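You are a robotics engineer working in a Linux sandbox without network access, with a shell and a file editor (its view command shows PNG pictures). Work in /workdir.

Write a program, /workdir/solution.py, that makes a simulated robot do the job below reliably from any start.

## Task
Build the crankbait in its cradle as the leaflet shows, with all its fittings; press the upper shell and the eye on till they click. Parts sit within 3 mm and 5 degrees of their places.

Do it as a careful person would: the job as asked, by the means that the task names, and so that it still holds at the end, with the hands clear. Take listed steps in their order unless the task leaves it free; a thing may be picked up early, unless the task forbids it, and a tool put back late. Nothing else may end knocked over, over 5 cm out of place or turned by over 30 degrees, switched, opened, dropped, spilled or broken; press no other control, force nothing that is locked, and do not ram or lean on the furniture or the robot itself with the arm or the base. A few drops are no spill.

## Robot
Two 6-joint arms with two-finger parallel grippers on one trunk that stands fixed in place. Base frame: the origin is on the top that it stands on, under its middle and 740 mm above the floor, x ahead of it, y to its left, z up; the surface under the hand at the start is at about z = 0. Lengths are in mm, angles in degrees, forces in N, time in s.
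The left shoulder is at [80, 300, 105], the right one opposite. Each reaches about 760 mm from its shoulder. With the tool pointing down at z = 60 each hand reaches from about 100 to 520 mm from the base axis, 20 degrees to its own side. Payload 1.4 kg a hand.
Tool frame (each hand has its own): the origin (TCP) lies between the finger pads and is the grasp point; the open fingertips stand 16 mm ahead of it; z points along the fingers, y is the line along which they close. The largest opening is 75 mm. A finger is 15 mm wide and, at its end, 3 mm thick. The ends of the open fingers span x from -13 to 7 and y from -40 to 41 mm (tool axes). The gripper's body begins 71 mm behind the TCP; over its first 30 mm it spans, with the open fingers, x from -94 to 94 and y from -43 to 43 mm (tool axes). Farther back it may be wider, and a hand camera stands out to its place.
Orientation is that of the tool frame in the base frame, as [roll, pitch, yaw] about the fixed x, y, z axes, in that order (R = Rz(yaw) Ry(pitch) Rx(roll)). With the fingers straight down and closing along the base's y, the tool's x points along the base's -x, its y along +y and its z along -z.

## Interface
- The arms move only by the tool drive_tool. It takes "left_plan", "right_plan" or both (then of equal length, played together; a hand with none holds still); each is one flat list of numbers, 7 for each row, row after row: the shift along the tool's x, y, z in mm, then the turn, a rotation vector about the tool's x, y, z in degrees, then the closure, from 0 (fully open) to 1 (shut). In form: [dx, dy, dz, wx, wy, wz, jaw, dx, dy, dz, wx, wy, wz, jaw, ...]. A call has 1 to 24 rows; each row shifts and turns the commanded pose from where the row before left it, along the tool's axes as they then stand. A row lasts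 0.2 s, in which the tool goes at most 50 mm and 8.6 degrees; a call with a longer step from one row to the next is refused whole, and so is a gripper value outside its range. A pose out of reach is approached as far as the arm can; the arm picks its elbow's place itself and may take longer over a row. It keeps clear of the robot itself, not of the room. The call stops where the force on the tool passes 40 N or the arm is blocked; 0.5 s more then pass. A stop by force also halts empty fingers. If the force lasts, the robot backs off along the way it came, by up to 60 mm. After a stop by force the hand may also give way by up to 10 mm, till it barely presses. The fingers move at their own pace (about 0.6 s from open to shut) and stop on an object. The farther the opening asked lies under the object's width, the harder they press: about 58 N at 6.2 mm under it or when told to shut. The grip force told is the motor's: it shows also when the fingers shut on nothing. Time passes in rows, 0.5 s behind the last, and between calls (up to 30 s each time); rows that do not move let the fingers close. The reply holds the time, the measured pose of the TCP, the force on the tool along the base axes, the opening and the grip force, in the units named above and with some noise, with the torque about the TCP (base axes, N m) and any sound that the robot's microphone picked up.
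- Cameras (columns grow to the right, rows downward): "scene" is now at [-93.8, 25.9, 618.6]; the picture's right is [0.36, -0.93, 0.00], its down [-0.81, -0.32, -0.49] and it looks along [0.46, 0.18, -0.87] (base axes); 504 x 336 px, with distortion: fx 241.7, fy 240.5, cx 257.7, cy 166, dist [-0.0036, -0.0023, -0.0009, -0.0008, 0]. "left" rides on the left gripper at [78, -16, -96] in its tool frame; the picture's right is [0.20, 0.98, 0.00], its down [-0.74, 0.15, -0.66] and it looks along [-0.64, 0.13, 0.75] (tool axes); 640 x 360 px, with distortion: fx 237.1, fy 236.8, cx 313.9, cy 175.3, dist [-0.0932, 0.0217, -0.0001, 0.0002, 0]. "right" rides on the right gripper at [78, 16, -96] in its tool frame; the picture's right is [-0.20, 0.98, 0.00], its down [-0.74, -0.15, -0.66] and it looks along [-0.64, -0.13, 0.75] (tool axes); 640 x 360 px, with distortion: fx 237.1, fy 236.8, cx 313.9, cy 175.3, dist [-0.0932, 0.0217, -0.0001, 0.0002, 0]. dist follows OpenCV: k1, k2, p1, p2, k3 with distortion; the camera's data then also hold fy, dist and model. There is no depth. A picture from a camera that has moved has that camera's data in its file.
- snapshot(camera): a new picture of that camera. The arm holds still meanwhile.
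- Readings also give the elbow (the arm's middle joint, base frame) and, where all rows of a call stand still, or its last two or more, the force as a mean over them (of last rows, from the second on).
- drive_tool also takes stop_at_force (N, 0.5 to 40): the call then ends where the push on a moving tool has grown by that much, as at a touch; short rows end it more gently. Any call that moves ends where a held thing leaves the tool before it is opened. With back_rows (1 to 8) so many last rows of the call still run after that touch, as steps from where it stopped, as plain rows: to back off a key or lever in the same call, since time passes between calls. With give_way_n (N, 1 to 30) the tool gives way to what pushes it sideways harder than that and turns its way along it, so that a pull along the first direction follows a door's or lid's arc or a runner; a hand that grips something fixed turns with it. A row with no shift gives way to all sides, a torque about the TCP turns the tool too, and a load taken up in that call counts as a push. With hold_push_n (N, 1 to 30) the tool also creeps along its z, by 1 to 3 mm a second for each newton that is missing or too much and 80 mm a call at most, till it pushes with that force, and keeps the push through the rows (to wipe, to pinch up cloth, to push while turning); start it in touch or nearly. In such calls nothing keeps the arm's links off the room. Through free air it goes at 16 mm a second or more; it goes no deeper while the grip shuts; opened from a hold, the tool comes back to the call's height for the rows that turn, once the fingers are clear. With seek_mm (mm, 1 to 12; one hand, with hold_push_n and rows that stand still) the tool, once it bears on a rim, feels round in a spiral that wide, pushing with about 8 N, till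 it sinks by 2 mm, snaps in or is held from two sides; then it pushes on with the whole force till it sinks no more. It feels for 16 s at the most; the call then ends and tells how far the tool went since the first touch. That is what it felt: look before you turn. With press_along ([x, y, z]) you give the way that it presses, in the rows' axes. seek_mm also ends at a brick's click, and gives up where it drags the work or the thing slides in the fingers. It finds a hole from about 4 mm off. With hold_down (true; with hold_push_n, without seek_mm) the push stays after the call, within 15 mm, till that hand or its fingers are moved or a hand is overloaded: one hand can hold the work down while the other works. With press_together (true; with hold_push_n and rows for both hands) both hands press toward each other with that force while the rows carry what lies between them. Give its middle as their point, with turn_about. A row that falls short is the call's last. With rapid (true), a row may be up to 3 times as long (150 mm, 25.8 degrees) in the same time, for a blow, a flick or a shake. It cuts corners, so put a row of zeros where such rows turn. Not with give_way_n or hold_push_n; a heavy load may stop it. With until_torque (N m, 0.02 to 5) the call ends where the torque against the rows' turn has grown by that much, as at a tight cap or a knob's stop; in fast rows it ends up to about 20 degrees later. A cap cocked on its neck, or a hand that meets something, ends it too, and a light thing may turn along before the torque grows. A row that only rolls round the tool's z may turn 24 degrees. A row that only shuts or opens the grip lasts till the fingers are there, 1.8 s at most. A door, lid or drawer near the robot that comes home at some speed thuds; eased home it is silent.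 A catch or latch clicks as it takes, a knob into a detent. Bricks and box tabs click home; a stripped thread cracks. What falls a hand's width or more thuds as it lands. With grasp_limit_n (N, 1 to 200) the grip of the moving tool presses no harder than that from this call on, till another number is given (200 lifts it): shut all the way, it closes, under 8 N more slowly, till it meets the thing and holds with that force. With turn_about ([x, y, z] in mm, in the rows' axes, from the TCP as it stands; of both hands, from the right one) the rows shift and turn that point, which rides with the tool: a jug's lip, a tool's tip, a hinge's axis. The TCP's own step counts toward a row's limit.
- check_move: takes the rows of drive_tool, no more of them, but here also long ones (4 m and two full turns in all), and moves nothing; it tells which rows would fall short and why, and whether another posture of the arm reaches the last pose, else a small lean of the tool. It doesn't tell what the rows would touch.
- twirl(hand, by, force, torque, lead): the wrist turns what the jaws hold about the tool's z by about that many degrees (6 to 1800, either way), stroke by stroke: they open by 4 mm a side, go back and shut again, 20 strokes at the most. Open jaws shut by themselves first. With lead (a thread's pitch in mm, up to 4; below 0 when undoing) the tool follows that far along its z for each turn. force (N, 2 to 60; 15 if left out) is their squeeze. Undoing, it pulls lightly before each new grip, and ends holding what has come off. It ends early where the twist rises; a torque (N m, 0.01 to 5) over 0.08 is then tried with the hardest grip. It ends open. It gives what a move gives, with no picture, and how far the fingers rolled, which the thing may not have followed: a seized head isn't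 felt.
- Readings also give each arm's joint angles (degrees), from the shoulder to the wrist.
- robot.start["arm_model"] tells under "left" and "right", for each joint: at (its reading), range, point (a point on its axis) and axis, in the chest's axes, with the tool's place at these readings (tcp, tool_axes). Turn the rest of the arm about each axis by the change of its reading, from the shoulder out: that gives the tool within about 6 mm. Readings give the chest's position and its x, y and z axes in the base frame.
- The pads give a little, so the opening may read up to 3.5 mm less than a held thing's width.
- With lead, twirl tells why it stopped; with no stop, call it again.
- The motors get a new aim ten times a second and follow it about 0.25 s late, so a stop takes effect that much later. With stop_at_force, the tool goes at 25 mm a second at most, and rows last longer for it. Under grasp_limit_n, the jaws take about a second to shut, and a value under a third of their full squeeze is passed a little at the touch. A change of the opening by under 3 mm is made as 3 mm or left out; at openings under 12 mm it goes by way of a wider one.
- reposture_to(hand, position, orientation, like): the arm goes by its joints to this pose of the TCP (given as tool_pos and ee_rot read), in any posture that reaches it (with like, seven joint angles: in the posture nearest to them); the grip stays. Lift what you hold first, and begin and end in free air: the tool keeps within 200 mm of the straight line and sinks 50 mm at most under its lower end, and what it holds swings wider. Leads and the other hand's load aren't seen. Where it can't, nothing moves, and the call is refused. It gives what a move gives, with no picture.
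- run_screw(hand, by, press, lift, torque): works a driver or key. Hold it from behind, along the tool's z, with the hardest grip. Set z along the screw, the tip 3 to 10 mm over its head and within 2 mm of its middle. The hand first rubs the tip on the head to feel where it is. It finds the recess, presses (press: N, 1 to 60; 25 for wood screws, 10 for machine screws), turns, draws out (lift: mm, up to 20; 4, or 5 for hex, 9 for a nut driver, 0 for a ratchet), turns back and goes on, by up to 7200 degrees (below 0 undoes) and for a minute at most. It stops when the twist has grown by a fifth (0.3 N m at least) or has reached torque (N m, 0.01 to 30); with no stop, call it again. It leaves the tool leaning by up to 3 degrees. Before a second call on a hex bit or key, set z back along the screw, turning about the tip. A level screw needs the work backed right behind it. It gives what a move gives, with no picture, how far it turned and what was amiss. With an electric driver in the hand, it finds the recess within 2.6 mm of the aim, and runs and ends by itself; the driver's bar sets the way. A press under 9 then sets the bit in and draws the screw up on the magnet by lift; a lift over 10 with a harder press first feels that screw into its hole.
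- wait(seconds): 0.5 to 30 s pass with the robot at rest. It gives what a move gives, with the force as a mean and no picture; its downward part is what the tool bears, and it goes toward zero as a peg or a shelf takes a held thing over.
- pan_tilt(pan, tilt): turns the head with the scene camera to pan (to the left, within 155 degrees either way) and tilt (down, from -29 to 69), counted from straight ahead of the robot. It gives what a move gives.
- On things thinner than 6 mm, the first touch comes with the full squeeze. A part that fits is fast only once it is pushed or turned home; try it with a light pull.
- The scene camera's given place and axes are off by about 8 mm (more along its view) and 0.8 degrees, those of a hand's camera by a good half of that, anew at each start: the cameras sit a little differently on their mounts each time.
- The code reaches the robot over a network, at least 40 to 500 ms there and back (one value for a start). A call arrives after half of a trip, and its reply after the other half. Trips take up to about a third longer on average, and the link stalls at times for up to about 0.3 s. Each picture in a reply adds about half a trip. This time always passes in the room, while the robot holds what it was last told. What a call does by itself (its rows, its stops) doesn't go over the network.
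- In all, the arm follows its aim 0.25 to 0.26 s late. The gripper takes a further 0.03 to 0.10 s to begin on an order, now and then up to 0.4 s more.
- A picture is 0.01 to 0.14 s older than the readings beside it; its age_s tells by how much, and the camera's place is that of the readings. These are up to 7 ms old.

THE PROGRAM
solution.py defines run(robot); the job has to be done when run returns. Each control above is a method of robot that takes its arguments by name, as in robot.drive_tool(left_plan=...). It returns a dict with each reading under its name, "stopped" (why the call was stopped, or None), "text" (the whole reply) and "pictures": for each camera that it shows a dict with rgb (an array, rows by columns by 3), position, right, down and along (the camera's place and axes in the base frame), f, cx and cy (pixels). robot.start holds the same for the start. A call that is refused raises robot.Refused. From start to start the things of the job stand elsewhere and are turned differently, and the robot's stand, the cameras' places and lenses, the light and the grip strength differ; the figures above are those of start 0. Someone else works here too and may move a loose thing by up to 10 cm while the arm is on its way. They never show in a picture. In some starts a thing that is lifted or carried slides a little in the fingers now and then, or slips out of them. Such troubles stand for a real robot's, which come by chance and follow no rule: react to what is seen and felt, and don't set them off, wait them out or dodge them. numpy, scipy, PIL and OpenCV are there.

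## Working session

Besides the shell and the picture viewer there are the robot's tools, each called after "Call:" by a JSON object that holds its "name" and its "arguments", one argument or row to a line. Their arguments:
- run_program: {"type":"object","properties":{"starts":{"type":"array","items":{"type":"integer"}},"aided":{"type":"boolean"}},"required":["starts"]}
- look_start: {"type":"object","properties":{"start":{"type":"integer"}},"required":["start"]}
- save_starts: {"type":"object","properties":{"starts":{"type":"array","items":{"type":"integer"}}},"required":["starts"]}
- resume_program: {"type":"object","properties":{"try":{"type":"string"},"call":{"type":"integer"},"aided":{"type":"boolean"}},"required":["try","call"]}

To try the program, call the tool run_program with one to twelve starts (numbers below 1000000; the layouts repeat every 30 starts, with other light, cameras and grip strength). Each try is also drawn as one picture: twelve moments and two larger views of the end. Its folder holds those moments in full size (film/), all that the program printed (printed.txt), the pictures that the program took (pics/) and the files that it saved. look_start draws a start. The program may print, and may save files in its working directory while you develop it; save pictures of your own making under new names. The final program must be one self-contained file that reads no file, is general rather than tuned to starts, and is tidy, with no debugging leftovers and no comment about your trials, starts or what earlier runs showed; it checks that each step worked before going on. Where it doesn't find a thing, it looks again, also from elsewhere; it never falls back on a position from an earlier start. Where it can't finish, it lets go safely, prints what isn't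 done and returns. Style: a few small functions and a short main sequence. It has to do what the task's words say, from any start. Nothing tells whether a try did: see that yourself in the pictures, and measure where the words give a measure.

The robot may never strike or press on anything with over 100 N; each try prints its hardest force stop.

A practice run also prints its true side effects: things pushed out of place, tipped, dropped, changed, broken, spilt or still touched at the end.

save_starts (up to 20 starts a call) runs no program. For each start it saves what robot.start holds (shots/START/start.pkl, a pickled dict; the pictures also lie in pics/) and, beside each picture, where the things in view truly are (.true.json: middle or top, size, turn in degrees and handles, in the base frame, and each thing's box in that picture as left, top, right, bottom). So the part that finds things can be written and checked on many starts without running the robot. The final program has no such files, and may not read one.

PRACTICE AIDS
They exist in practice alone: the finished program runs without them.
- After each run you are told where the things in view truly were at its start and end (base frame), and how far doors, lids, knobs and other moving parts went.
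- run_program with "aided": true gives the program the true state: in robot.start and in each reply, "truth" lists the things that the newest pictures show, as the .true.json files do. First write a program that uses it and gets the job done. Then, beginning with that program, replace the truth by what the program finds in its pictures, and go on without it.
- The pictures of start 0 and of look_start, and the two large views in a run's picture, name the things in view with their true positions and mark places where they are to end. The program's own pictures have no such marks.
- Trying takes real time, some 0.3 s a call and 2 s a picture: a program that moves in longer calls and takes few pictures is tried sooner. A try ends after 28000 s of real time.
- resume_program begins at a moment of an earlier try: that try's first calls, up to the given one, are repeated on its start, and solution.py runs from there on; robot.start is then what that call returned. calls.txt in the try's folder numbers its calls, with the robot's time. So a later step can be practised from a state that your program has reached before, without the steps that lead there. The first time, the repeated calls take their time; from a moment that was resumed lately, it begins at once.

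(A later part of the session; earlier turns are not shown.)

```bash
cd /workdir && ls src && wc -l src/*.py && python lv.py 026_start45 335 362 c | cut -c1-260 | head -70
```

```text
a_geo.py
b_shape.py
c_models.py
d_fit.py
e_arm.py
f_parts.py
g_bench.py
h_plan.py
i_find.py
j_skills.py
z_main.py
   81 src/a_geo.py
  100 src/b_shape.py
  136 src/c_models.py
  215 src/d_fit.py
  284 src/e_arm.py
  161 src/f_parts.py
  107 src/g_bench.py
  173 src/h_plan.py
  340 src/i_find.py
  314 src/j_skills.py
  109 src/z_main.py
 2020 total
     #335 drive_tool left 7 t 721.6 [248.0, -93.5, 74.1] F [-2.2, 2.7, -0.9] open 11.2 55.0 
#336 hanger 2 track<pick<advance l tip [247.9 -89.3  55.5] o11.2 F-0.9 cbl fit [268.5 -95.5  60.4] y-106.2 t2.6 s0.66 n104 true [260, -97, 61] y-107 t1
     #337 drive_tool left 17 t 730.0 [203.0, 14.0, 38.1] F [0.1, -1.3, 1.3] open 11.2 55.2 
#338 hanger 2 track<set_down<g l tip [205.7  14.1  20.6] o11.2 F1.3 b fit [190.6  -1.6  22.2] y136.7 t8.0 s0.62 n107 true [198, 1, 25] y135 t9
     #339 drive_tool left 13 t 734.1 [202.6, 12.9, 22.7] F [0.4, -0.7, 0.1] open 11.2 55.0 
#340 hanger 2 track<set_down<g l tip [205.6  13.    5.5] o11.2 F0.1 b fit [189.2  -2.9   6.2] y134.1 t9.5 s0.89 n106 true [198, 0, 9] y134 t10
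     #341 drive_tool left 10 t 737.2 [202.7, 15.4, 18.9] F [-1.1, -2.7, 5.4] open 11.2 55.3 
     #342 drive_tool left 2 t 738.3 [202.3, 16.2, 19.3] F [0.3, 0.8, 0.0] open 11.2 55.0 
     #343 drive_tool left 1 t 739.7 [202.2, 16.2, 19.3] F [-0.3, 1.4, -0.8] open 16.0 0.0 
     #344 drive_tool left 7 t 741.8 [201.7, 15.2, 53.6] F [0.6, -1.2, 0.9] open 23.1 0.0 
  >> set_down 
     #345 drive_tool left 2 t 743.4 [183.4, 3.8, 91.7] F [0.1, 2.3, -1.1] open 23.1 0.0 
#346 hanger 2 view<examine<find l tip [186.6   2.2  73.8] o23.1 F-1.1 b fit [188.9   0.2   1.2] y134.7 t3.3 s1.00 n166 true [197, 3, 1] y134 t0
     #347 drive_tool left 23 t 749.9 [185.6, -11.7, 88.4] F [1.8, -2.7, 0.5] open 23.1 0.0 
#348 hanger 2 view<examine<find l tip [183.5  -6.1  71.2] o23.1 F0.5 bl fit [189.    0.1   0.1] y134.3 t0.2 s1.00 n166 true [197, 3, 1] y134 t0
     #349 drive_tool left 1 t 752.0 [185.6, -11.6, 88.2] F [0.4, -1.1, 0.8] open 23.1 0.0 
     #350 drive_tool left 23 t 757.4 [200.8, 18.4, 56.3] F [0.1, 3.5, 0.0] open 23.1 0.0 
#351 hanger 2 refit<pick<advance l tip [205.7  19.4  39.2] o23.1 F0.0 b fit [188.7  -0.2  -0. ] y134.6 t0.0 s0.98 n166 true [197, 3, 1] y134 t0
     #352 drive_tool left 13 t 761.5 [200.8, 15.7, 35.2] F [0.6, -3.0, 0.4] open 23.1 0.0 
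#353 hanger 2 refit<pick<advance l tip [205.7  17.   17.5] o23.1 F0.4 b fit [188.7  -0.2  -0. ] y134.5 t0.0 s0.99 n166 true [197, 3, 1] y134 t0
     #354 drive_tool left 8 t 764.5 [200.8, 17.7, 20.1] F [-0.8, 0.5, 2.7] open 23.1 0.0 
     #355 drive_tool left 1 t 765.8 [201.8, 16.9, 20.3] F [0.0, 0.7, 0.5] open 0.0 42.4 
     #356 drive_tool left 2 t 766.9 [202.1, 17.4, 20.6] F [-0.2, -1.0, 0.0] open 0.0 42.2 
     #357 drive_tool left 7 t 769.0 [202.2, 16.5, 55.0] F [0.1, -2.2, 0.3] open 11.9 0.1 
     #358 drive_tool left 7 t 771.0 [203.1, 17.1, 89.4] F [-0.2, 1.6, -0.3] open 11.9 0.1 
     #359 drive_tool left 7 t 773.8 [187.1, 17.9, 89.4] F [0.9, -3.2, 0.2] open 11.9 0.1 
#360 hanger 2 view<examine<find l tip [187.7  15.7  71.7] o11.9 F0.2 b fit [ 81.2 205.7   0. ] y159.0 t0.0 s0.00 n0 true [422, 136, 22] y131 t0
     #361 drive_tool left 24 t 781.8 [117.9, -117.1, 98.7] F [-0.8, 3.6, -1.6] open 11.9 0.1 
     #362 drive_tool left 5 t 783.5 [131.3, -164.7, 99.1] F [-1.3, 2.6, -0.5] open 11.9 0.1 
```

```bash
cd /workdir && cat src/j_skills.py
```

```text
# ---------------------------------------------------------------- handling the parts

def calibrate(arm):
    """Finds from how the fingers show where a camera truly sits on its hand, and what colour the mat has in it."""
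    views, T = [], inv(arm.mount)
    for opening in (75, 50, 25):
        arm.set_jaws(opening)
        picture = arm.snapshot()
        picture.camera = at()
        views.append((picture, fingers(arm.opening)))
    cov = upright(T, 4, 4, 8, .4, .4, .4)
    firsts = [locate(*views[-1], [at(z=z) @ T], cov, 20).T for z in range(-25, 26, 5)]
    arm.mount = inv(best(fit(views, first, cov, (6, 4, 3, 2, 1.5), T) for first in firsts).T)
    hues = picture.hues()
    cast = np.median(sample(hues, picture.pixels(moved(inv(arm.mount), views[-1][1].inner))[None])[0], 0) - (.2, .11)
    for reach in (.08, .05):
        cast = np.median(np.vstack([hues[norm(hues - cast, axis=2) < reach], cast]), 0)
    arm.cast = cast


def refit(bench, arm, part, reach):
    """Fits a lying part anew from where the hand is."""
    sigmas = (reach / 4, reach / 4, *((.1, .1, .1) if part.flat else (3, 3, 3)), reach / 3)
    found = locate(bench.look(arm), part.shape, [part.T], sigmas, reach)
    if found.score < (.35 if part.slug else .45):
        raise Trouble(f'the {part.name} is not where it was')
    part.put(found.T, part.anchor)


def in_hand(offset, *sigmas):
    """A spread along the tool's axes and about the pads, told in the axes of what they hold."""
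    J = np.array([unstep(inv(offset) @ PADS @ step(d) @ inv(PADS) @ offset) for d in .01 * np.eye(6)]).T / .01
    return J @ spread(*sigmas) @ J.T


def slip(part, offset):
    """How a part at an offset from the tool has moved between the pads since they closed."""
    return unstep(inv(PADS) @ offset @ part.grip.T @ PADS)


def clamped(part, swing=0):
    """A part's pose in the tool frame as the pads allow it: slid along them or swung about them, and no more."""
    return PADS @ turn(y=swing) @ step(slip(part, part.offset) * [1, 0, 1, 0, 1, 0]) @ inv(PADS) @ inv(part.grip.T)


def track(bench, arm):
    """Sees how a part sits in the fingers. Round parts show little of that, so it takes more to move them."""
    part, picture = arm.load, bench.look(arm)
    twist = 1 if part.shape is LIP else 3
    cov = in_hand(part.offset, *((.7, .7, .1, .1, .1, 1) if part.round else (.3, .5, .3, 1, 3, twist)))
    found = fit([(picture, part.shape)], part.T, cov, (2.5, 2, 1.5), arm.T @ clamped(part))
    if found.score < .85:
        swung = [arm.T @ clamped(part, swing) for swing in range(-24, 25, 8)]
        slid = locate(picture, part.shape, swung, in_hand(part.offset, 2.5, .5, 2.5, 1, 6, twist), 10)
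        gain = slid.score * min(1, slid.count / max(found.count, 1)) - found.score
        swing = norm(unstep(inv(part.T) @ slid.T)[3:])
        possible = swing < 13 if part.round else abs(slip(part, inv(arm.T) @ slid.T)[[3, 5]]).max() < 2.7 * twist
        if possible and gain > (.15 if part.round else .03) + swing / 100:
            found = slid
    if found.score > (.62 if part.round else .5):
        part.put(found.T, arm)
    return picture


def release(bench, arm):
    """Stops pushing, lets a part settle between the loosened fingers, and lifts them clear."""
    part, arm.load, opening = arm.load, None, arm.opening
    arm.play([arm.q] * 2)
    if part:
        part.put(part.T)
        arm.set_jaws(opening + 4.5)
    arm.gape = opening + 2 * GAP
    rise(arm)


def rise(arm):
    for height in (HOVER, HOVER / 2, HOVER / 4):
        if arm.solve(at(z=height) @ arm.T)[1] > -1:
            return arm.move(at(z=height) @ arm.T, 8)


def gap_under(arm, T, heights):
    """How far a hand and what it holds would be over a height map in a pose."""
    return -sunk([heights], T[None], cloud(arm))[0][0]


def descend(arm, T, touch):
    """Goes down to a pose and makes up for how far the hand lags, or goes on till the fingertips touch the floor."""
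    if touch:
        return arm.move(at(z=-4) @ T, 4)
    lag = 0
    for _ in range(3):
        arm.move(at(z=-lag) @ T, 5)
        if arm.T[2, 3] - T[2, 3] < .7:
            break
        lag += min(arm.T[2, 3] - T[2, 3], 1.5)


def poke(bench, point, lift):
    """The arm and the tool pose that best bring the shut fingertips to a point."""
    tools = np.array([pinch(*point, point[2], yaw, lean) for yaw in range(0, 360, 15) for lean in range(-30, 41, 5)])
    ground = bench.ground()
    costs = np.array([effort(arm, at(z=lift) @ tools, -2 * GAP, ground) + 10 * (1 + tools[:, 2, 2]) + arm.parked
                      for arm in bench.arms])
    a, k = np.unravel_index(costs.argmin(), costs.shape)
    if not np.isfinite(costs[a, k]):
        raise Trouble('no fingertip gets there')
    bench.arms[a].set_jaws(0, 30)
    return bench.arms[a], tools[k]


def rake(bench, part):
    """Shoves a part with the shut fingers over free ground, if it can be toward the middle of the nearer arm's reach."""
    middle, floor, body = part.middle, bench.floor(part), grown(bench.solid([part]), 5)
    inward = (bench.arms[int(middle[1] < 0)].links.points[0] - middle) * (1, 1, 0)
    corners, options = moved(part.T, part.shape.corners), []
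    higher = np.maximum(floor, bench.bumps) > corners[:, 2].min() + 7
    for yaw in range(-165, 181, 15):
        way = moved(turn(z=yaw), unit(inward * (norm(inward) - 260)))
        behind = middle - np.arange(120)[:, None] * way
        start = behind[(body[cells(behind)] > 0).sum() + 8]
        swept = [start + level(circle(0, 0, 9), 0), corners + 20 * way, corners + 45 * way]
        options.append((sum(higher[cells(points)].mean() for points in swept) + abs(yaw) / 900, start, way))
    _, start, way = min(options, key=lambda option: option[0])
    arm, T = poke(bench, np.r_[start[:2], grown(floor, 8)[cells(start)] + 1], 0)
    travel(bench, arm, at(z=HOVER) @ T)
    arm.settle(at(z=20) @ T)
    descend(arm, T, part.small)
    T = at(*60 * way) @ T
    arm.move(at(z=max(9 * part.shell, 4 - gap_under(arm, T, floor))) @ T, 3)
    arm.move(at(*-6 * way) @ arm.T)
    rise(arm)


def pick(bench, part):
    try:
        arm, grip, pose, _, _ = route(bench, part)
    except Trouble:
        if part.anchor is None and bench.solid([bench.cradle])[cells(part.middle)] < 0:
            rake(bench, part)
        raise
    part.put(pose, part.anchor)
    arm.set_jaws(grip.width + 2 * GAP)
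    travel(bench, arm, at(z=HOVER) @ part.T @ grip.T)
    refit(bench, arm, part, 20)
    for _ in range(3):
        arm.settle(at(z=23 if part.shell else 18) @ part.T @ grip.T)
        refit(bench, arm, part, 8)
        if norm((part.T @ grip.T - arm.T)[:2, 3]) < 2.5:
            break
    descend(arm, part.T @ grip.T, not part.shell and gap_under(arm, part.T @ grip.T, bench.floor(part)) < 1.5)
    if (arm.T - part.T @ grip.T)[2, 3] > 6:
        for x, y, z in moved(arm.T, [(1, side * arm.opening / 2, 16) for side in (1, -1)]) if part.shell else ():
            heap(bench.bumps, prism(circle(x, y, 7), -1, z + 3))
        raise Trouble(f'the fingers did not get down to the {part.name}')
    arm.set_jaws(0, 60 if part.hook else 45)
    if not .4 * grip.width < arm.opening or abs(arm.opening - grip.width + 1.5) > (7 if part.shell else 3):
        release(bench, arm)
        raise Trouble(f'the fingers missed the {part.name}')
    bench.look(arm)
    part.offset = step(unstep(inv(arm.T) @ part.T @ grip.T) * [1, 0, 1, 0, 1, 0]) @ inv(grip.T)
    part.anchor, part.grip, part.flat, part.clicks = arm, grip, False, bench.clicks
    arm.load, arm.gripping = part, arm.opening
    height = part.middle[2]
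    rise(arm)
    if part.middle[2] < height + 5:
        release(bench, arm)
        raise Trouble(f'the {part.name} does not come up')
    track(bench, arm)


class Seat:
    """The place that a held part goes to, and the tool poses over it."""

    def __init__(self, part, T, host=None):
        self.part, self.host, self.offset = part, host, inv(host.T) @ T if host else T

    @property
    def T(self):
        return self.host.T @ self.offset if self.host else self.offset

    def over(self, z, entry=np.eye(4)):
        return at(z=z) @ self.T @ entry @ inv(self.part.offset)

    def miss(self):
        return (self.part.T - self.T)[:3, 3]


def watch(bench, arm):
    return bench.look(arm) if arm.load.round or arm.load.shape is HANGER else track(bench, arm)


def hover(bench, arm, T):
    """Takes a hand over the cradle, and looks where that is."""
    travel(bench, arm, T)
    (track if arm.load else Bench.look)(bench, arm)
    if not bench.oriented:
        check_cradle(bench, arm)
        travel(bench, arm, T)


def line_up(bench, arm, seat, *place, leeway=.7):
    """Brings a held part to a place over its seat, till the camera shows it there."""
    for _ in range(4):
        arm.settle(seat.over(*place))
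        watch(bench, arm)
        if norm(((seat.over(*place) - arm.T) @ seat.part.offset)[:2, 3]) < leeway:
            break


def hook_in(bench, arm, part, seat, attempt):
    """Dips one corner of a part into its recess, pushes it into the corner there, and levels it.

    A part that has not caught slides on past its seat under that push.
    """
    for share in (1, .7, .45):
        entry = step(unstep(part.hook.entry) * share)
        if arm.solve(seat.over(part.depth, entry))[1] > 1:
            break
    line_up(bench, arm, seat, part.depth + 3, entry, leeway=1.2)
    way, dip = np.sign(part.hook.slide), seat.over(part.depth - 3.8 - attempt, entry)
    push = 2.3 * seat.T[:3, :3] @ way - UP
    home = at(*seat.T[:3, :3] @ part.hook.slide * share) @ dip
    arm.bear(moved(part.offset, part.hook.corner), (dip, 0 * UP, 5), (home, push, 6), (home, push, 2),
             (seat.over(max(part.depth - 6, 0)), push, 5), (seat.over(0), push, 3), (seat.over(0), push - 2 * UP, 3))
    watch(bench, arm)
    miss = seat.T[:3, :3].T @ seat.miss() - .6 * way
    return norm(miss[:2]) < part.hook.leeway and miss[2] < max(part.depth - 6, 3.8)


def work_in(bench, arm, part, seat):
    """Lowers a part into its seat with a wiggle. If it stands on the rim instead, that shows how deep it is held."""
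    line_up(bench, arm, seat, part.depth + 4)
    arm.move(seat.over(part.depth - 1), 2)
    arm.wiggle(seat.over(max(part.depth - 5, part.rise - 1.5)))
    ray = unit(seat.T[:3, 3] - watch(bench, arm).eye)
    if part.shape is EYE:
        return norm(seat.miss()[:2]) < 1.8
    if seat.miss()[2] > part.depth - 1.6:
        part.put(at(*ray * np.clip(.7 * (part.depth - seat.miss()[2]) / ray[2], -2, 2)) @ part.T, arm)
        return False
    arm.wiggle(seat.over(part.rise - 1.5))
    watch(bench, arm)
    return seat.miss()[2] < part.depth - (6 if part.spots else 4)


def insert(bench, arm, part, end):
    """Brings a held part over its seat and puts it in; false if it will not go.

    A slug may have swung in the fingers unseen, so it is also tried a little to either side.
    """
    place, across = inv(part.host.T) @ end, unit(np.cross((end @ inv(part.offset))[:3, 1], UP))
    for attempt, aside in enumerate((0, 0, 2, -2) if part.slug else (0, 0, 0)):
        seat = Seat(part, at(*aside * across - part.rise * UP) @ part.host.T @ place, part.host)
        hover(bench, arm, seat.over(HOVER))
        went = hook_in(bench, arm, part, seat, attempt) if part.hook else work_in(bench, arm, part, seat)
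        if went or bench.snapped(part):
            release(bench, arm)
            part.doubt()
            return True
        arm.play([arm.q] * 2)
        rise(arm)
    return False


def set_down(bench, arm, part, end):
    seat = Seat(part, end)
    travel(bench, arm, seat.over(HOVER / 2))
    track(bench, arm)
    arm.settle(seat.over(5))
    track(bench, arm)
    arm.move(seat.over(-4), 1.5)
    release(bench, arm)


def let_down(bench, arm):
    """Lowers what a hand holds on whatever lies beneath, and lets go."""
    drop = gap_under(arm, arm.T, np.maximum(bench.solid(), bench.floor(arm.load)))
    with contextlib.suppress(Trouble):
        arm.move(at(z=-drop - 3) @ arm.T, 5)
    release(bench, arm)


def carry(bench, part, aside=False):
    """Takes a held part to its seat, or to the mat where this grip won't do; false if it balks at its seat."""
    try:
        arm, _, _, end, seat = route(bench, part, aside)
    except Trouble:
        let_down(bench, part.anchor)
        raise
    if seat:
        return insert(bench, arm, part, end)
    set_down(bench, arm, part, end)
    return True


def press(bench, part, spot):
    """Pushes on a spot of a part with the shut fingers; true once the part has clicked."""
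    point = moved(part.goal, [*spot, part.shape.corners[:, 2].max()])
    arm, T = poke(bench, point, 6)
    aim, tip = inv(part.goal) @ T, moved(inv(T), point)
    hover(bench, arm, at(z=HOVER) @ part.goal @ aim)
    arm.settle(at(z=9) @ part.goal @ aim)
    bench.look(arm)
    touch = at(z=-1) @ part.goal @ aim
    for force in (18, 28, 34):
        arm.bear(tip, (touch, 0 * UP, 7), (touch, -force * UP, 10), (touch, -force * UP, 6))
        if bench.snapped(part):
            break
    arm.snags.append(arm.q)
    rise(arm)
    return bench.snapped(part)
```

```bash
cd /workdir && cat src/e_arm.py src/f_parts.py
```

```text
# ---------------------------------------------------------------- the arms

DOWN = turn(y=180)
FENCE = 485  # how far out the right hand may go, unless the board shows that the table goes on
JOINTS = [0, 1, 3, 4, 5, 6]
PARKED = np.array([-20, -20, 55, 55, 90, 0])
SLACK = np.array([.25, .7, .6, .5, .5, .5])
STIFFNESS = 1000 * np.radians([85, 85, 85, 9, 10, 10])
WIGGLE = np.outer([*np.linspace(2.1, .9, 10) * (-1) ** np.arange(10), 0], [.3, .7, -.55, .5, .55, .5])


def hand(x, y, z, yaw=0., lean=0.):
    """A tool pose with the fingers down, leaning toward the heading yaw."""
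    return at(x, y, z, yaw) @ turn(y=-lean) @ DOWN


def clicked(reply):
    return any(sound in reply['text'].partition('heard')[2] for sound in ('click', 'snap'))


class Errors:
    """A Kalman filter for the gap between the arms' readings and the truth.

    For each arm it holds the joints' zeros and sag, the base's and the tool's
    offset, and a drift that holds only near the last posture. For each landmark
    it holds x, y and yaw.
    """
    ARM = np.array([1, 1.5, 1.5, 2.5, 2, 1.5, 0, 1, 1.5, 3, 3, 0, 3, 3, 3, .5, .7, .05,
                    1, 1, 2, .5, .5, .5, .7, .7, .7, .2, .2, .2])

    def __init__(self):
        self.x, self.cov = np.zeros(0), np.zeros((0, 0))

    def add(self, values, sigmas):
        self.x, self.cov = np.r_[self.x, values], block_diag(self.cov, spread(*sigmas))
        return np.arange(len(self.x) - len(values), len(self.x))

    def fade(self, slots, kept, sigmas):
        scale = np.ones(len(self.x))
        scale[slots] = kept
        self.x, self.cov = self.x * scale, self.cov * np.outer(scale, scale)
        self.cov[slots, slots] += (1 - kept ** 2) * sigmas ** 2

    def learn(self, miss, slots, noise):
        """Takes in that miss(), which depends on these slots, should be zero, unless that is too unlikely."""
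        def miss_at(x):
            self.x = x
            return miss()

        old, J = self.x, np.zeros((6, len(self.x)))
        now = miss_at(old)
        J[:, slots] = np.array([miss_at(old + d) - now for d in .01 * np.eye(len(old))[slots]]).T / .01
        firmness = np.linalg.inv(J @ self.cov @ J.T + noise)
        gain, x = self.cov @ J.T @ firmness, old
        for _ in range(3):
            surprise = miss_at(x) + J @ (old - x)
            x = old - gain @ surprise
        likely = surprise @ firmness @ surprise < 80
        self.x, self.cov = (x, self.cov - gain @ J @ self.cov) if likely else (old, self.cov)
        return likely


class Mark:
    """The place of a landmark, kept in the filter."""

    def __init__(self, errors, T):
        self.errors, self.slots = errors, errors.add([*T[:2, 3], yaw_of(T)], [20, 20, 8])

    @property
    def T(self):
        x, y, yaw = self.errors.x[self.slots]
        return at(x, y, 0, yaw)


class Linkage:
    """An arm's joints. Angles and poses may come in stacks."""

    def __init__(self, model, chest):
        self.rest, self.range, axes, points = (np.array(model[k], float)[JOINTS] for k in ('at', 'range', 'axis', 'point'))
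        self.axes, self.points = unit(axes), points + chest
        self.tool = frame(model['tool_axes'], np.add(model['tcp'], chest))
        self.twists = np.zeros((6, 4, 4))
        self.twists[:, :3, :3] = np.cross(np.eye(3), self.axes[:, None])
        self.twists[:, :3, 3] = np.cross(self.points, self.axes)
        base, shoulder, elbow, hinge, swivel, roll = self.points
        wrist = roll + self.axes[5] * ((swivel - roll) @ self.axes[5])
        self.wrist = inv(self.tool) @ [*wrist, 1]
        self.shoulder = (shoulder - base)[2] + 1j * norm((shoulder - base)[:2])
        self.senses = np.sign(self.axes[range(6), [2, 1, 1, 1, 0, 2]])
        self.fence = FENCE if self.points[0, 1] < 0 else np.inf
        self.lengths = norm(elbow - shoulder), norm(hinge - elbow), norm(wrist - hinge)

    def chain(self, q):
        """The tool's pose, and each joint's axis and place."""
        a = np.radians(q - self.rest)[..., None, None]
        links = np.eye(4) + np.sin(a) * self.twists + (1 - np.cos(a)) * (self.twists @ self.twists)
        for j in range(1, 6):
            links[..., j, :, :] = links[..., j - 1, :, :] @ links[..., j, :, :]
        axes, points = ((links[..., :3, :3] @ v[..., None])[..., 0] for v in (self.axes, self.points))
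        return links[..., 5, :, :] @ self.tool, axes, points + links[..., :3, 3]

    def pose(self, q, errors=None):
        """The tool's pose as it reads or, given the arm's errors, as it truly is."""
        T, axes, points = self.chain(q)
        if errors is None:
            return T
        lever = np.cross(axes, (T @ [-30, 0, -110, 1])[..., None, :3] - points)[..., 2] / 300
        bent = self.chain(q + errors[:6] + errors[6:12] * lever)[0]
        return step(errors[12:18]) @ bent @ step(errors[18:24] + errors[24:])

    def strain(self, q, point, force):
        """How far the soft joints must be told past their place for a point of the tool to push with a force."""
        T, axes, points = self.chain(q)
        return np.cross(axes, (T @ [*point, 1])[..., None, :3] - points) @ force / STIFFNESS

    def bends(self, T):
        """The angles between the links for a pose, by the plain geometry of the arm."""
        wrist = (T @ self.wrist)[..., :3] - self.points[0]
        heading = np.arctan2(wrist[..., 1], wrist[..., 0])
        x, y, z = ((T[..., 0, k] + 1j * T[..., 1, k]) * np.exp(-1j * heading) for k in range(3))
        pitch = np.arctan2(-z.real, -T[..., 2, 2])
        upper, fore, drop = self.lengths
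        reach = wrist[..., 2] + 1j * norm(wrist[..., :2], axis=-1) - self.shoulder + drop * np.exp(1j * pitch)
        elbow = np.arccos(np.clip((abs(reach) ** 2 - upper ** 2 - fore ** 2) / (2 * upper * fore), -1, 1))
        lift = np.angle(reach / (upper + fore * np.exp(1j * elbow)))
        swivel, roll = np.arctan2(z.imag, np.hypot(z.real, T[..., 2, 2])), np.arctan2(-x.imag, y.imag)
        return self.senses * np.degrees(np.stack([heading, lift, elbow, pitch - lift - elbow, swivel, roll], -1))

    def solve(self, T, errors=None, rounds=5):
        """The angles for a pose, and the room that they have."""
        zero, aim = self.rest - self.bends(self.tool), T
        for _ in range(rounds):
            aim = aim @ np.linalg.solve(self.pose(zero + self.bends(aim), errors), T)
        q = zero + self.bends(aim)
        return q, self.room(q, aim)

    def room(self, q, T):
        """How many degrees a posture keeps from the limits, a stretched elbow, the fence and the robot itself."""
        side = np.array([1, np.sign(self.points[0, 1]), 1])
        wrist, grip, camera = ((T @ p)[..., :3] * side for p in (self.wrist, [-28, 0, -37, 1], [64, 0, -131, 1]))
        balls = [(grip, (60, 300, 46), 152), (camera, (60, 300, 75), 128), (grip, (20, -300, 60), 175),
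                 (camera, (60, -300, 75), 128), (wrist, (30, -300), 155), (grip, (0, 0), 110), (camera, (0, 0), 62)]
        clear = [norm(point[..., :len(centre)] - centre, axis=-1) - radius for point, centre, radius in balls]
        clear += [self.fence - radius - point[..., 1] for point, radius in [(wrist, 60), (grip, 75), (camera, 45)]]
        clear += [norm(wrist[..., :2] - (60, 300), axis=-1) / 2 - 22, q[..., 2] - 25, 2 * (89 - q[..., 0])]
        return np.minimum(np.minimum(q - self.range[:, 0], self.range[:, 1] - q).min(-1), np.min(clear, 0) / 2)


class Arm:
    """One arm, steered in its joints: q is where they read, aim where they are told to go."""

    def __init__(self, robot, side, errors):
        self.robot, self.side, self.errors = robot, side, errors
        self.links = Linkage(robot.start['arm_model'][side], robot.start['chest position'])
        self.slots = errors.add(0 * Errors.ARM, Errors.ARM)
        self.read(robot.start)
        self.aim, self.seen_at, self.trim, self.gape, self.load = self.q, self.q, np.zeros(6), 75, None
        self.mount = inv(self.links.pose(self.q)) @ Picture(robot.start['pictures'][side]).camera
        self.told_mount, self.told_sums = self.mount, np.c_[.02 * np.eye(6), np.zeros(6)]
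        self.parked = self.adrift = False
        self.cast, self.clicks, self.gripping, self.snags = (0, 0), 0, 0., []

    def read(self, reply):
        T = at(*reply[self.side + '_tool_pos'])
        T[:3, :3] = Rotation.from_euler('xyz', reply[self.side + '_ee_rot'], degrees=True).as_matrix()
        self.q = self.links.solve(T)[0]
        self.opening, self.push = reply[self.side + '_opening'], reply[self.side + '_contact_force'][2]
        self.tangled = abs(np.array(reply[self.side + '_joint angles'])[JOINTS] - self.q).max() > 30

    def pose(self, q):
        return self.links.pose(q, self.errors.x[self.slots])

    @property
    def T(self):
        return self.pose(self.q)

    def solve(self, T, rounds=4):
        return self.links.solve(T, self.errors.x[self.slots], rounds)

    def rows(self, path):
        """Rows that take the aim through these angles; steps that are too long are halved."""
        path, jaw = np.vstack([self.aim, *path]), np.clip(1 - self.gape / 75, 0, 1)
        while True:
            poses = self.links.pose(path)
            rows = np.array([[*unstep(inv(a) @ b), jaw] for a, b in zip(poses, poses[1:])])
            long = np.nonzero((norm(rows[:, :3], axis=1) > 45) | (norm(rows[:, 3:6], axis=1) > 8.3))[0]
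            if not len(long):
                return rows
            path = np.insert(path, long + 1, (path[long] + path[long + 1]) / 2, axis=0)

    def play(self, path, **options):
        """Runs the joints through these angles; false if the arm was stopped."""
        path = np.clip(np.array(path) - self.trim, *(self.links.range + (.3, -.3)).T)
        rows, self.parked = self.rows(path), False
        for k in range(0, len(rows), 24):
            try:
                reply = self.robot.drive_tool(**{self.side + '_plan': rows[k:k + 24].ravel().tolist()}, **options)
            except self.robot.Refused as refusal:
                self.aim = self.q
                raise Trouble(f'a move was refused ({refusal})') from refusal
            self.read(reply)
            self.clicks += clicked(reply)
            halted = reply['stopped'] or 'out of reach' in reply['text']
            self.aim, self.adrift = (self.q, True) if halted else (path[-1], self.adrift)
            self.snags += [path[-1]] * bool(halted)
            if self.load and (self.opening < self.gripping / 2 or 'left the tool' in str(reply['stopped'])):
                part, self.load = self.load, None
                part.put(at(z=12 - part.middle[2]) @ part.T)
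                raise Trouble(f'the {part.name} slipped out')
            if halted:
                return False
        return True

    def reset_aim(self):
        """Tells the robot the aim outright. Rows count from its last command, and a stop of either arm shifts that."""
        aim = PARKED if self.tangled else self.aim
        T = self.links.pose(aim)
        angles = Rotation.from_matrix(T[:3, :3]).as_euler('xyz', degrees=True)
        with contextlib.suppress(self.robot.Refused):
            self.read(self.robot.reposture_to(hand=self.side, position=T[:3, 3].tolist(), orientation=angles.tolist(),
                                              like=np.insert(aim, 2, 0).tolist()))
            self.aim, self.trim, self.adrift = aim, np.zeros(6), False

    def line(self, T, pace=12):
        """Angles along the straight way to a pose."""
        start = self.T
        way = unstep(inv(start) @ T)
        count = int(max(norm(way[:3]) / pace, norm(way[3:]) / 5)) + 1
        path, room = self.solve(np.array([start @ step(way * (k + 1) / count) for k in range(count)]))
        if room[-1] < -1.5:
            raise Trouble(f'the {self.side} arm does not reach there')
        return path

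    def lead(self, path):
        """A path with each joint led by as much as its friction holds it back."""
        return path + SLACK * np.clip((path - np.vstack([self.q, path[:-1]])) * len(path) / .1, -1, 1)

    def move(self, T, pace=12):
        path = self.line(T, pace)
        return self.play([*self.lead(path), self.lead(path)[-1], path[-1]])

    def wiggle(self, T):
        """Goes to a pose with a dying wiggle of all joints, which gets past their friction; gives the joints' miss."""
        path = self.line(T)
        self.play([*self.lead(path), *(path[-1] + WIGGLE * self.links.senses)])
        return self.q - path[-1]

    def settle(self, T):
        """Goes to a pose in free air exactly."""
        for _ in range(3):
            miss = np.clip(self.wiggle(T), -3, 3)
            self.trim = np.clip(self.trim + miss * np.where(abs(miss) > .45, .8, .3), -5, 5)
            if abs(miss).max() < .55:
                break

    def bear(self, point, *stages):
        """Goes through stages (pose, force, rows), while a point of the tool pushes with that force."""
        path, last = [], self.q
        for T, force, count in stages:
            q = self.line(T)[-1]
            q = q + self.links.strain(q, point, force)
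            path.extend(np.linspace(last, q, count + 1)[1:])
            last = q
        return self.play(self.lead(np.array(path)))

    def set_jaws(self, opening, force=200):
        self.gape = opening
        self.play([self.aim + self.trim], grasp_limit_n=force)

    def snapshot(self):
        """A picture. The joints creep, so they are read anew from the camera's told place, less its steady offset."""
        reply = self.robot.snapshot(camera=self.side)
        self.clicks += clicked(reply)
        picture = Picture(reply['pictures'][self.side], cast=self.cast)
        told, read = picture.camera @ inv(self.told_mount), self.links.pose(self.q)
        axes = np.c_[np.eye(3), read[:3, :3]]
        self.told_sums += axes.T @ np.c_[axes, (told - read)[:3, 3]]
        told[:3, 3] -= axes @ np.linalg.solve(self.told_sums[:, :6], self.told_sums[:, 6])
        picture.arm, picture.q = self, self.links.solve(told)[0]
        self.errors.fade(self.slots[24:], .8 * np.exp(-norm(picture.q - self.seen_at) / 25), Errors.ARM[24:])
        self.q = self.seen_at = picture.q
        return picture


# ---------------------------------------------------------------- the parts and the ways to hold them

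PAD, PADS = np.array([(7, -30), (7, 16), (-4.5, 16), (-47, -30)]), at(1, 0, 11)


class Grip:
    """A tool pose in a part's frame, and the part's width between the pads."""

    def __init__(self, T, width, cost=0.):
        self.T, self.width, self.cost = T, width, cost


def pinch(x, y, z, low, yaw, lean):
    """The tool pose with the pads on a point and the fingertips no lower than low."""
    corners = moved(hand(0, 0, 0, 0, lean), np.insert(PAD, 1, 0, axis=1))
    lowest = corners[:, 2].argmin()
    height = corners[:, 2] - corners[lowest, 2]
    near = np.interp(z - low, height[lowest::-1], corners[lowest::-1, 0])
    far = np.interp(z - low, height[lowest:], corners[lowest:, 0])
    return at(x, y, low, yaw) @ hand(-min((near + far) / 2, near + 8), 0, -corners[lowest, 2], 0, lean)


def pinches(width, yaws, *holds, rest=np.eye(4), leans=range(-30, 41, 10)):
    """Grips at every lean for each hold (x, y, z, low, cost) on a part that lies in some pose of rest."""
    return [Grip(inv(rest) @ pinch(*hold, yaw, lean), width, cost) for *hold, cost in holds for yaw in yaws
            for lean in leans]


def shell_grips(z, *depths):
    return [grip for x in (-15, -30, 0, -45, 18, 38, 58)
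            for grip in pinches(2 * half_width(x) + 1, (0, 180), *[(x, 0, z, low, cost + abs(x + 15) / 10)
                                                                   for low, cost in depths])]


def slug_grips(width):
    return [Grip(hand(0, 0, z, 0, lean) @ at(-1.25, 0, -13.5), width, cost)
            for z, leans, cost in [(15, range(-65, 66, 5), 0), (17.5, range(-65, 66, 5), 1), (14, (-110, -90, 90, 110), 4)]
            for lean in leans]


def hanger_grips():
    tipped = [Grip(hand(0, y, 1.25, yaw, lean) @ at(-1.25, 0, -13), 12.2, 6)
              for y in (-17.5, -20) for yaw in (90, -90) for lean in (-65, -50, -35, 35, 50, 65)]
    holds = [(0, y, 1.5, low, cost) for y, low, cost in
             [(-21.5, -2.5, 0), (-20, -2.5, 1), (-18.5, -2.5, 3), (-20, -.6, 3), (-19, .3, 5)]]
    return pinches(12.2, (90, -90), *holds) + tipped


def fin_grips():
    return pinches(44, (0, 180), (52, 0, 1.5, -2.5, 0), (52, 0, 1.5, -.6, 2), (52, 0, 1.5, .3, 4))


def lip_grips():
    """By its faces or, when it has fallen over, by its ends: leaning far enough to stand it up, or just to move it."""
    grips = pinches(2.8, (0, 180), (14, 0, 7, 2, 0), (29, 0, 4, -4, 1))
    for side in (1, -1):
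        fallen = at(z=1.4) @ turn(x=90 * side)
        grips += pinches(48, [90 * side], (24, -1.5 * side, 1.4, .3, 20), rest=fallen, leans=(44, 47))
        grips += pinches(48, [90 * side], (24, 0, 1.4, .3, 20), rest=fallen, leans=(-20, 0, 20))
    return grips


def eye_grips():
    leans = -33, -20, 0, 20, 35, 45
    return (pinches(12, [0], (0, 0, 5.5, 2.8, 0), (0, 0, 6.5, 4.8, 5))
            + pinches(12, (0, 180), (0, 0, 6, 1.5, 5), rest=at(z=6) @ turn(y=90) @ at(z=-4.2), leans=leans)
            + pinches(12, [0], (0, 0, 4, .8, 5), rest=at(z=8) @ turn(x=180), leans=leans))


class Thing:
    """Something on the table. Its pose T, once known, may ride on an arm, a mark or another thing."""

    def __init__(self, name, shape):
        self.name, self.whole, self.host, self.anchor, self.offset, self.seen = name, shape, None, None, None, False
        self.slug, self.shell = shape in (WEIGHT, RATTLE), shape in (LOWER, UPPER)
        self.round, self.small = self.slug or shape is EYE, np.ptp(shape.corners[:, 0]) < 100

    @property
    def shape(self):
        return self.whole if self.held else self.whole.sunk if self.inserted else self.whole.loose

    @property
    def known(self):
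        return self.offset is not None and getattr(self.anchor, 'known', True)

    @property
    def held(self):
        return isinstance(self.anchor, Arm) or isinstance(self.anchor, Thing) and self.anchor.held

    @property
    def inserted(self):
        return self.host is not None and self.anchor is self.host

    @property
    def middle(self):
        return moved(self.T, self.shape.middle)

    @property
    def T(self):
        return self.offset if self.anchor is None else self.anchor.T @ self.offset

    def forget(self):
        self.anchor = self.offset = None

    def put(self, T, anchor=None):
        self.anchor, self.offset = anchor, T if anchor is None else inv(anchor.T) @ T


class Hook:
    """How a part is hooked in: the corner that dips first, its tilt, from where it slides home, and how near."""

    def __init__(self, corner, tilt, start, leeway):
        self.corner, self.slide, self.leeway = corner, -np.r_[start, 0], leeway
        self.entry = at(*start) @ at(*corner) @ turn(*tilt) @ inv(at(*corner))


class Part(Thing):
    """A thing that goes to a seat on its host; it starts to engage at a depth over that seat."""

    def __init__(self, name, shape, host, seat, depth, grips, on_board=None, hook=None, spots=()):
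        super().__init__(name, shape)
        self.host, self.seat, self.depth, self.grips = host, seat, depth, grips
        self.on_board, self.hook, self.spots = on_board, hook, spots
        self.foot, self.rise = shape.corners[:, 2].min(), 3 if self.slug else 2 if shape is EYE else 0
        self.placed = self.flat = self.balked = False
        self.grip, self.clicks, self.tries = None, 0, 0

    @property
    def goal(self):
        return self.host.T @ self.seat

    def doubt(self):
        """Takes the part to be in its seat, till a look has shown whether it is."""
        self.placed = False
        self.put(self.goal, self.host)

    def twins(self, T):
        """The poses that look the same as this one."""
        turns = [turn(z=yaw) for yaw in range(0, 360, 15)] if self.round else [at()]
        flips = [at(), at(z=20 * self.slug) @ turn(x=180)] if self.slug or self.shape is LIP else [at()]
        return np.array([T @ flip @ spin for flip in flips for spin in turns])


def leaflet(cradle):
    """The parts in the order in which they go in."""
    lower = Part('lower shell', LOWER, cradle, at(z=24), 8, shell_grips(-3, (-8.5, 0), (-5, 3)))
    slugs = [Part(f'{name} {k % 2 + 1}', shape, lower, at(x, y, -10.5), 10.5, slug_grips(2 * radius - 1.2))
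             for k, ((x, y, radius), (name, shape)) in
             enumerate(zip(POCKETS, 2 * [('weight', WEIGHT)] + 2 * [('rattle', RATTLE)]))]
    hangers = [Part(f'hanger {k + 1}', HANGER, lower, at(x, y, -3), 3, hanger_grips(), at(-66 + 50 * k, -52, 22.3),
                    Hook((8, 3, 0), (-11, 6), (-3, -2), 1.15)) for k, (x, y) in enumerate(RECESSES)]
    diving_lip = Part('lip', LIP, lower, SLIT @ at(1.2), 11, lip_grips(), at(-75, 6, 26),
                      Hook((0, 1.4, -10.8), (-11, -4), (3, -1.4), 3.5))
    tail_fin = Part('fin', FIN, lower, at(65, 0, -3), 3, fin_grips(), at(21, -60, 22),
                    Hook((0, 6.5, 0), (-6, -11), (2, -3), 2.3))
    upper = Part('upper shell', UPPER, lower, at(), 10, shell_grips(6, (1.8, 0), (4.5, 3)),
                 spots=[(0, 0), (-42, 4), (50, 0)])
    return [lower, *slugs, *hangers, diving_lip, tail_fin, upper,
            Part('eye', EYE, upper, at(*SOCKET, 10), 4, eye_grips(), at(45, 10, 18), spots=3 * [(0, 0)])]
```

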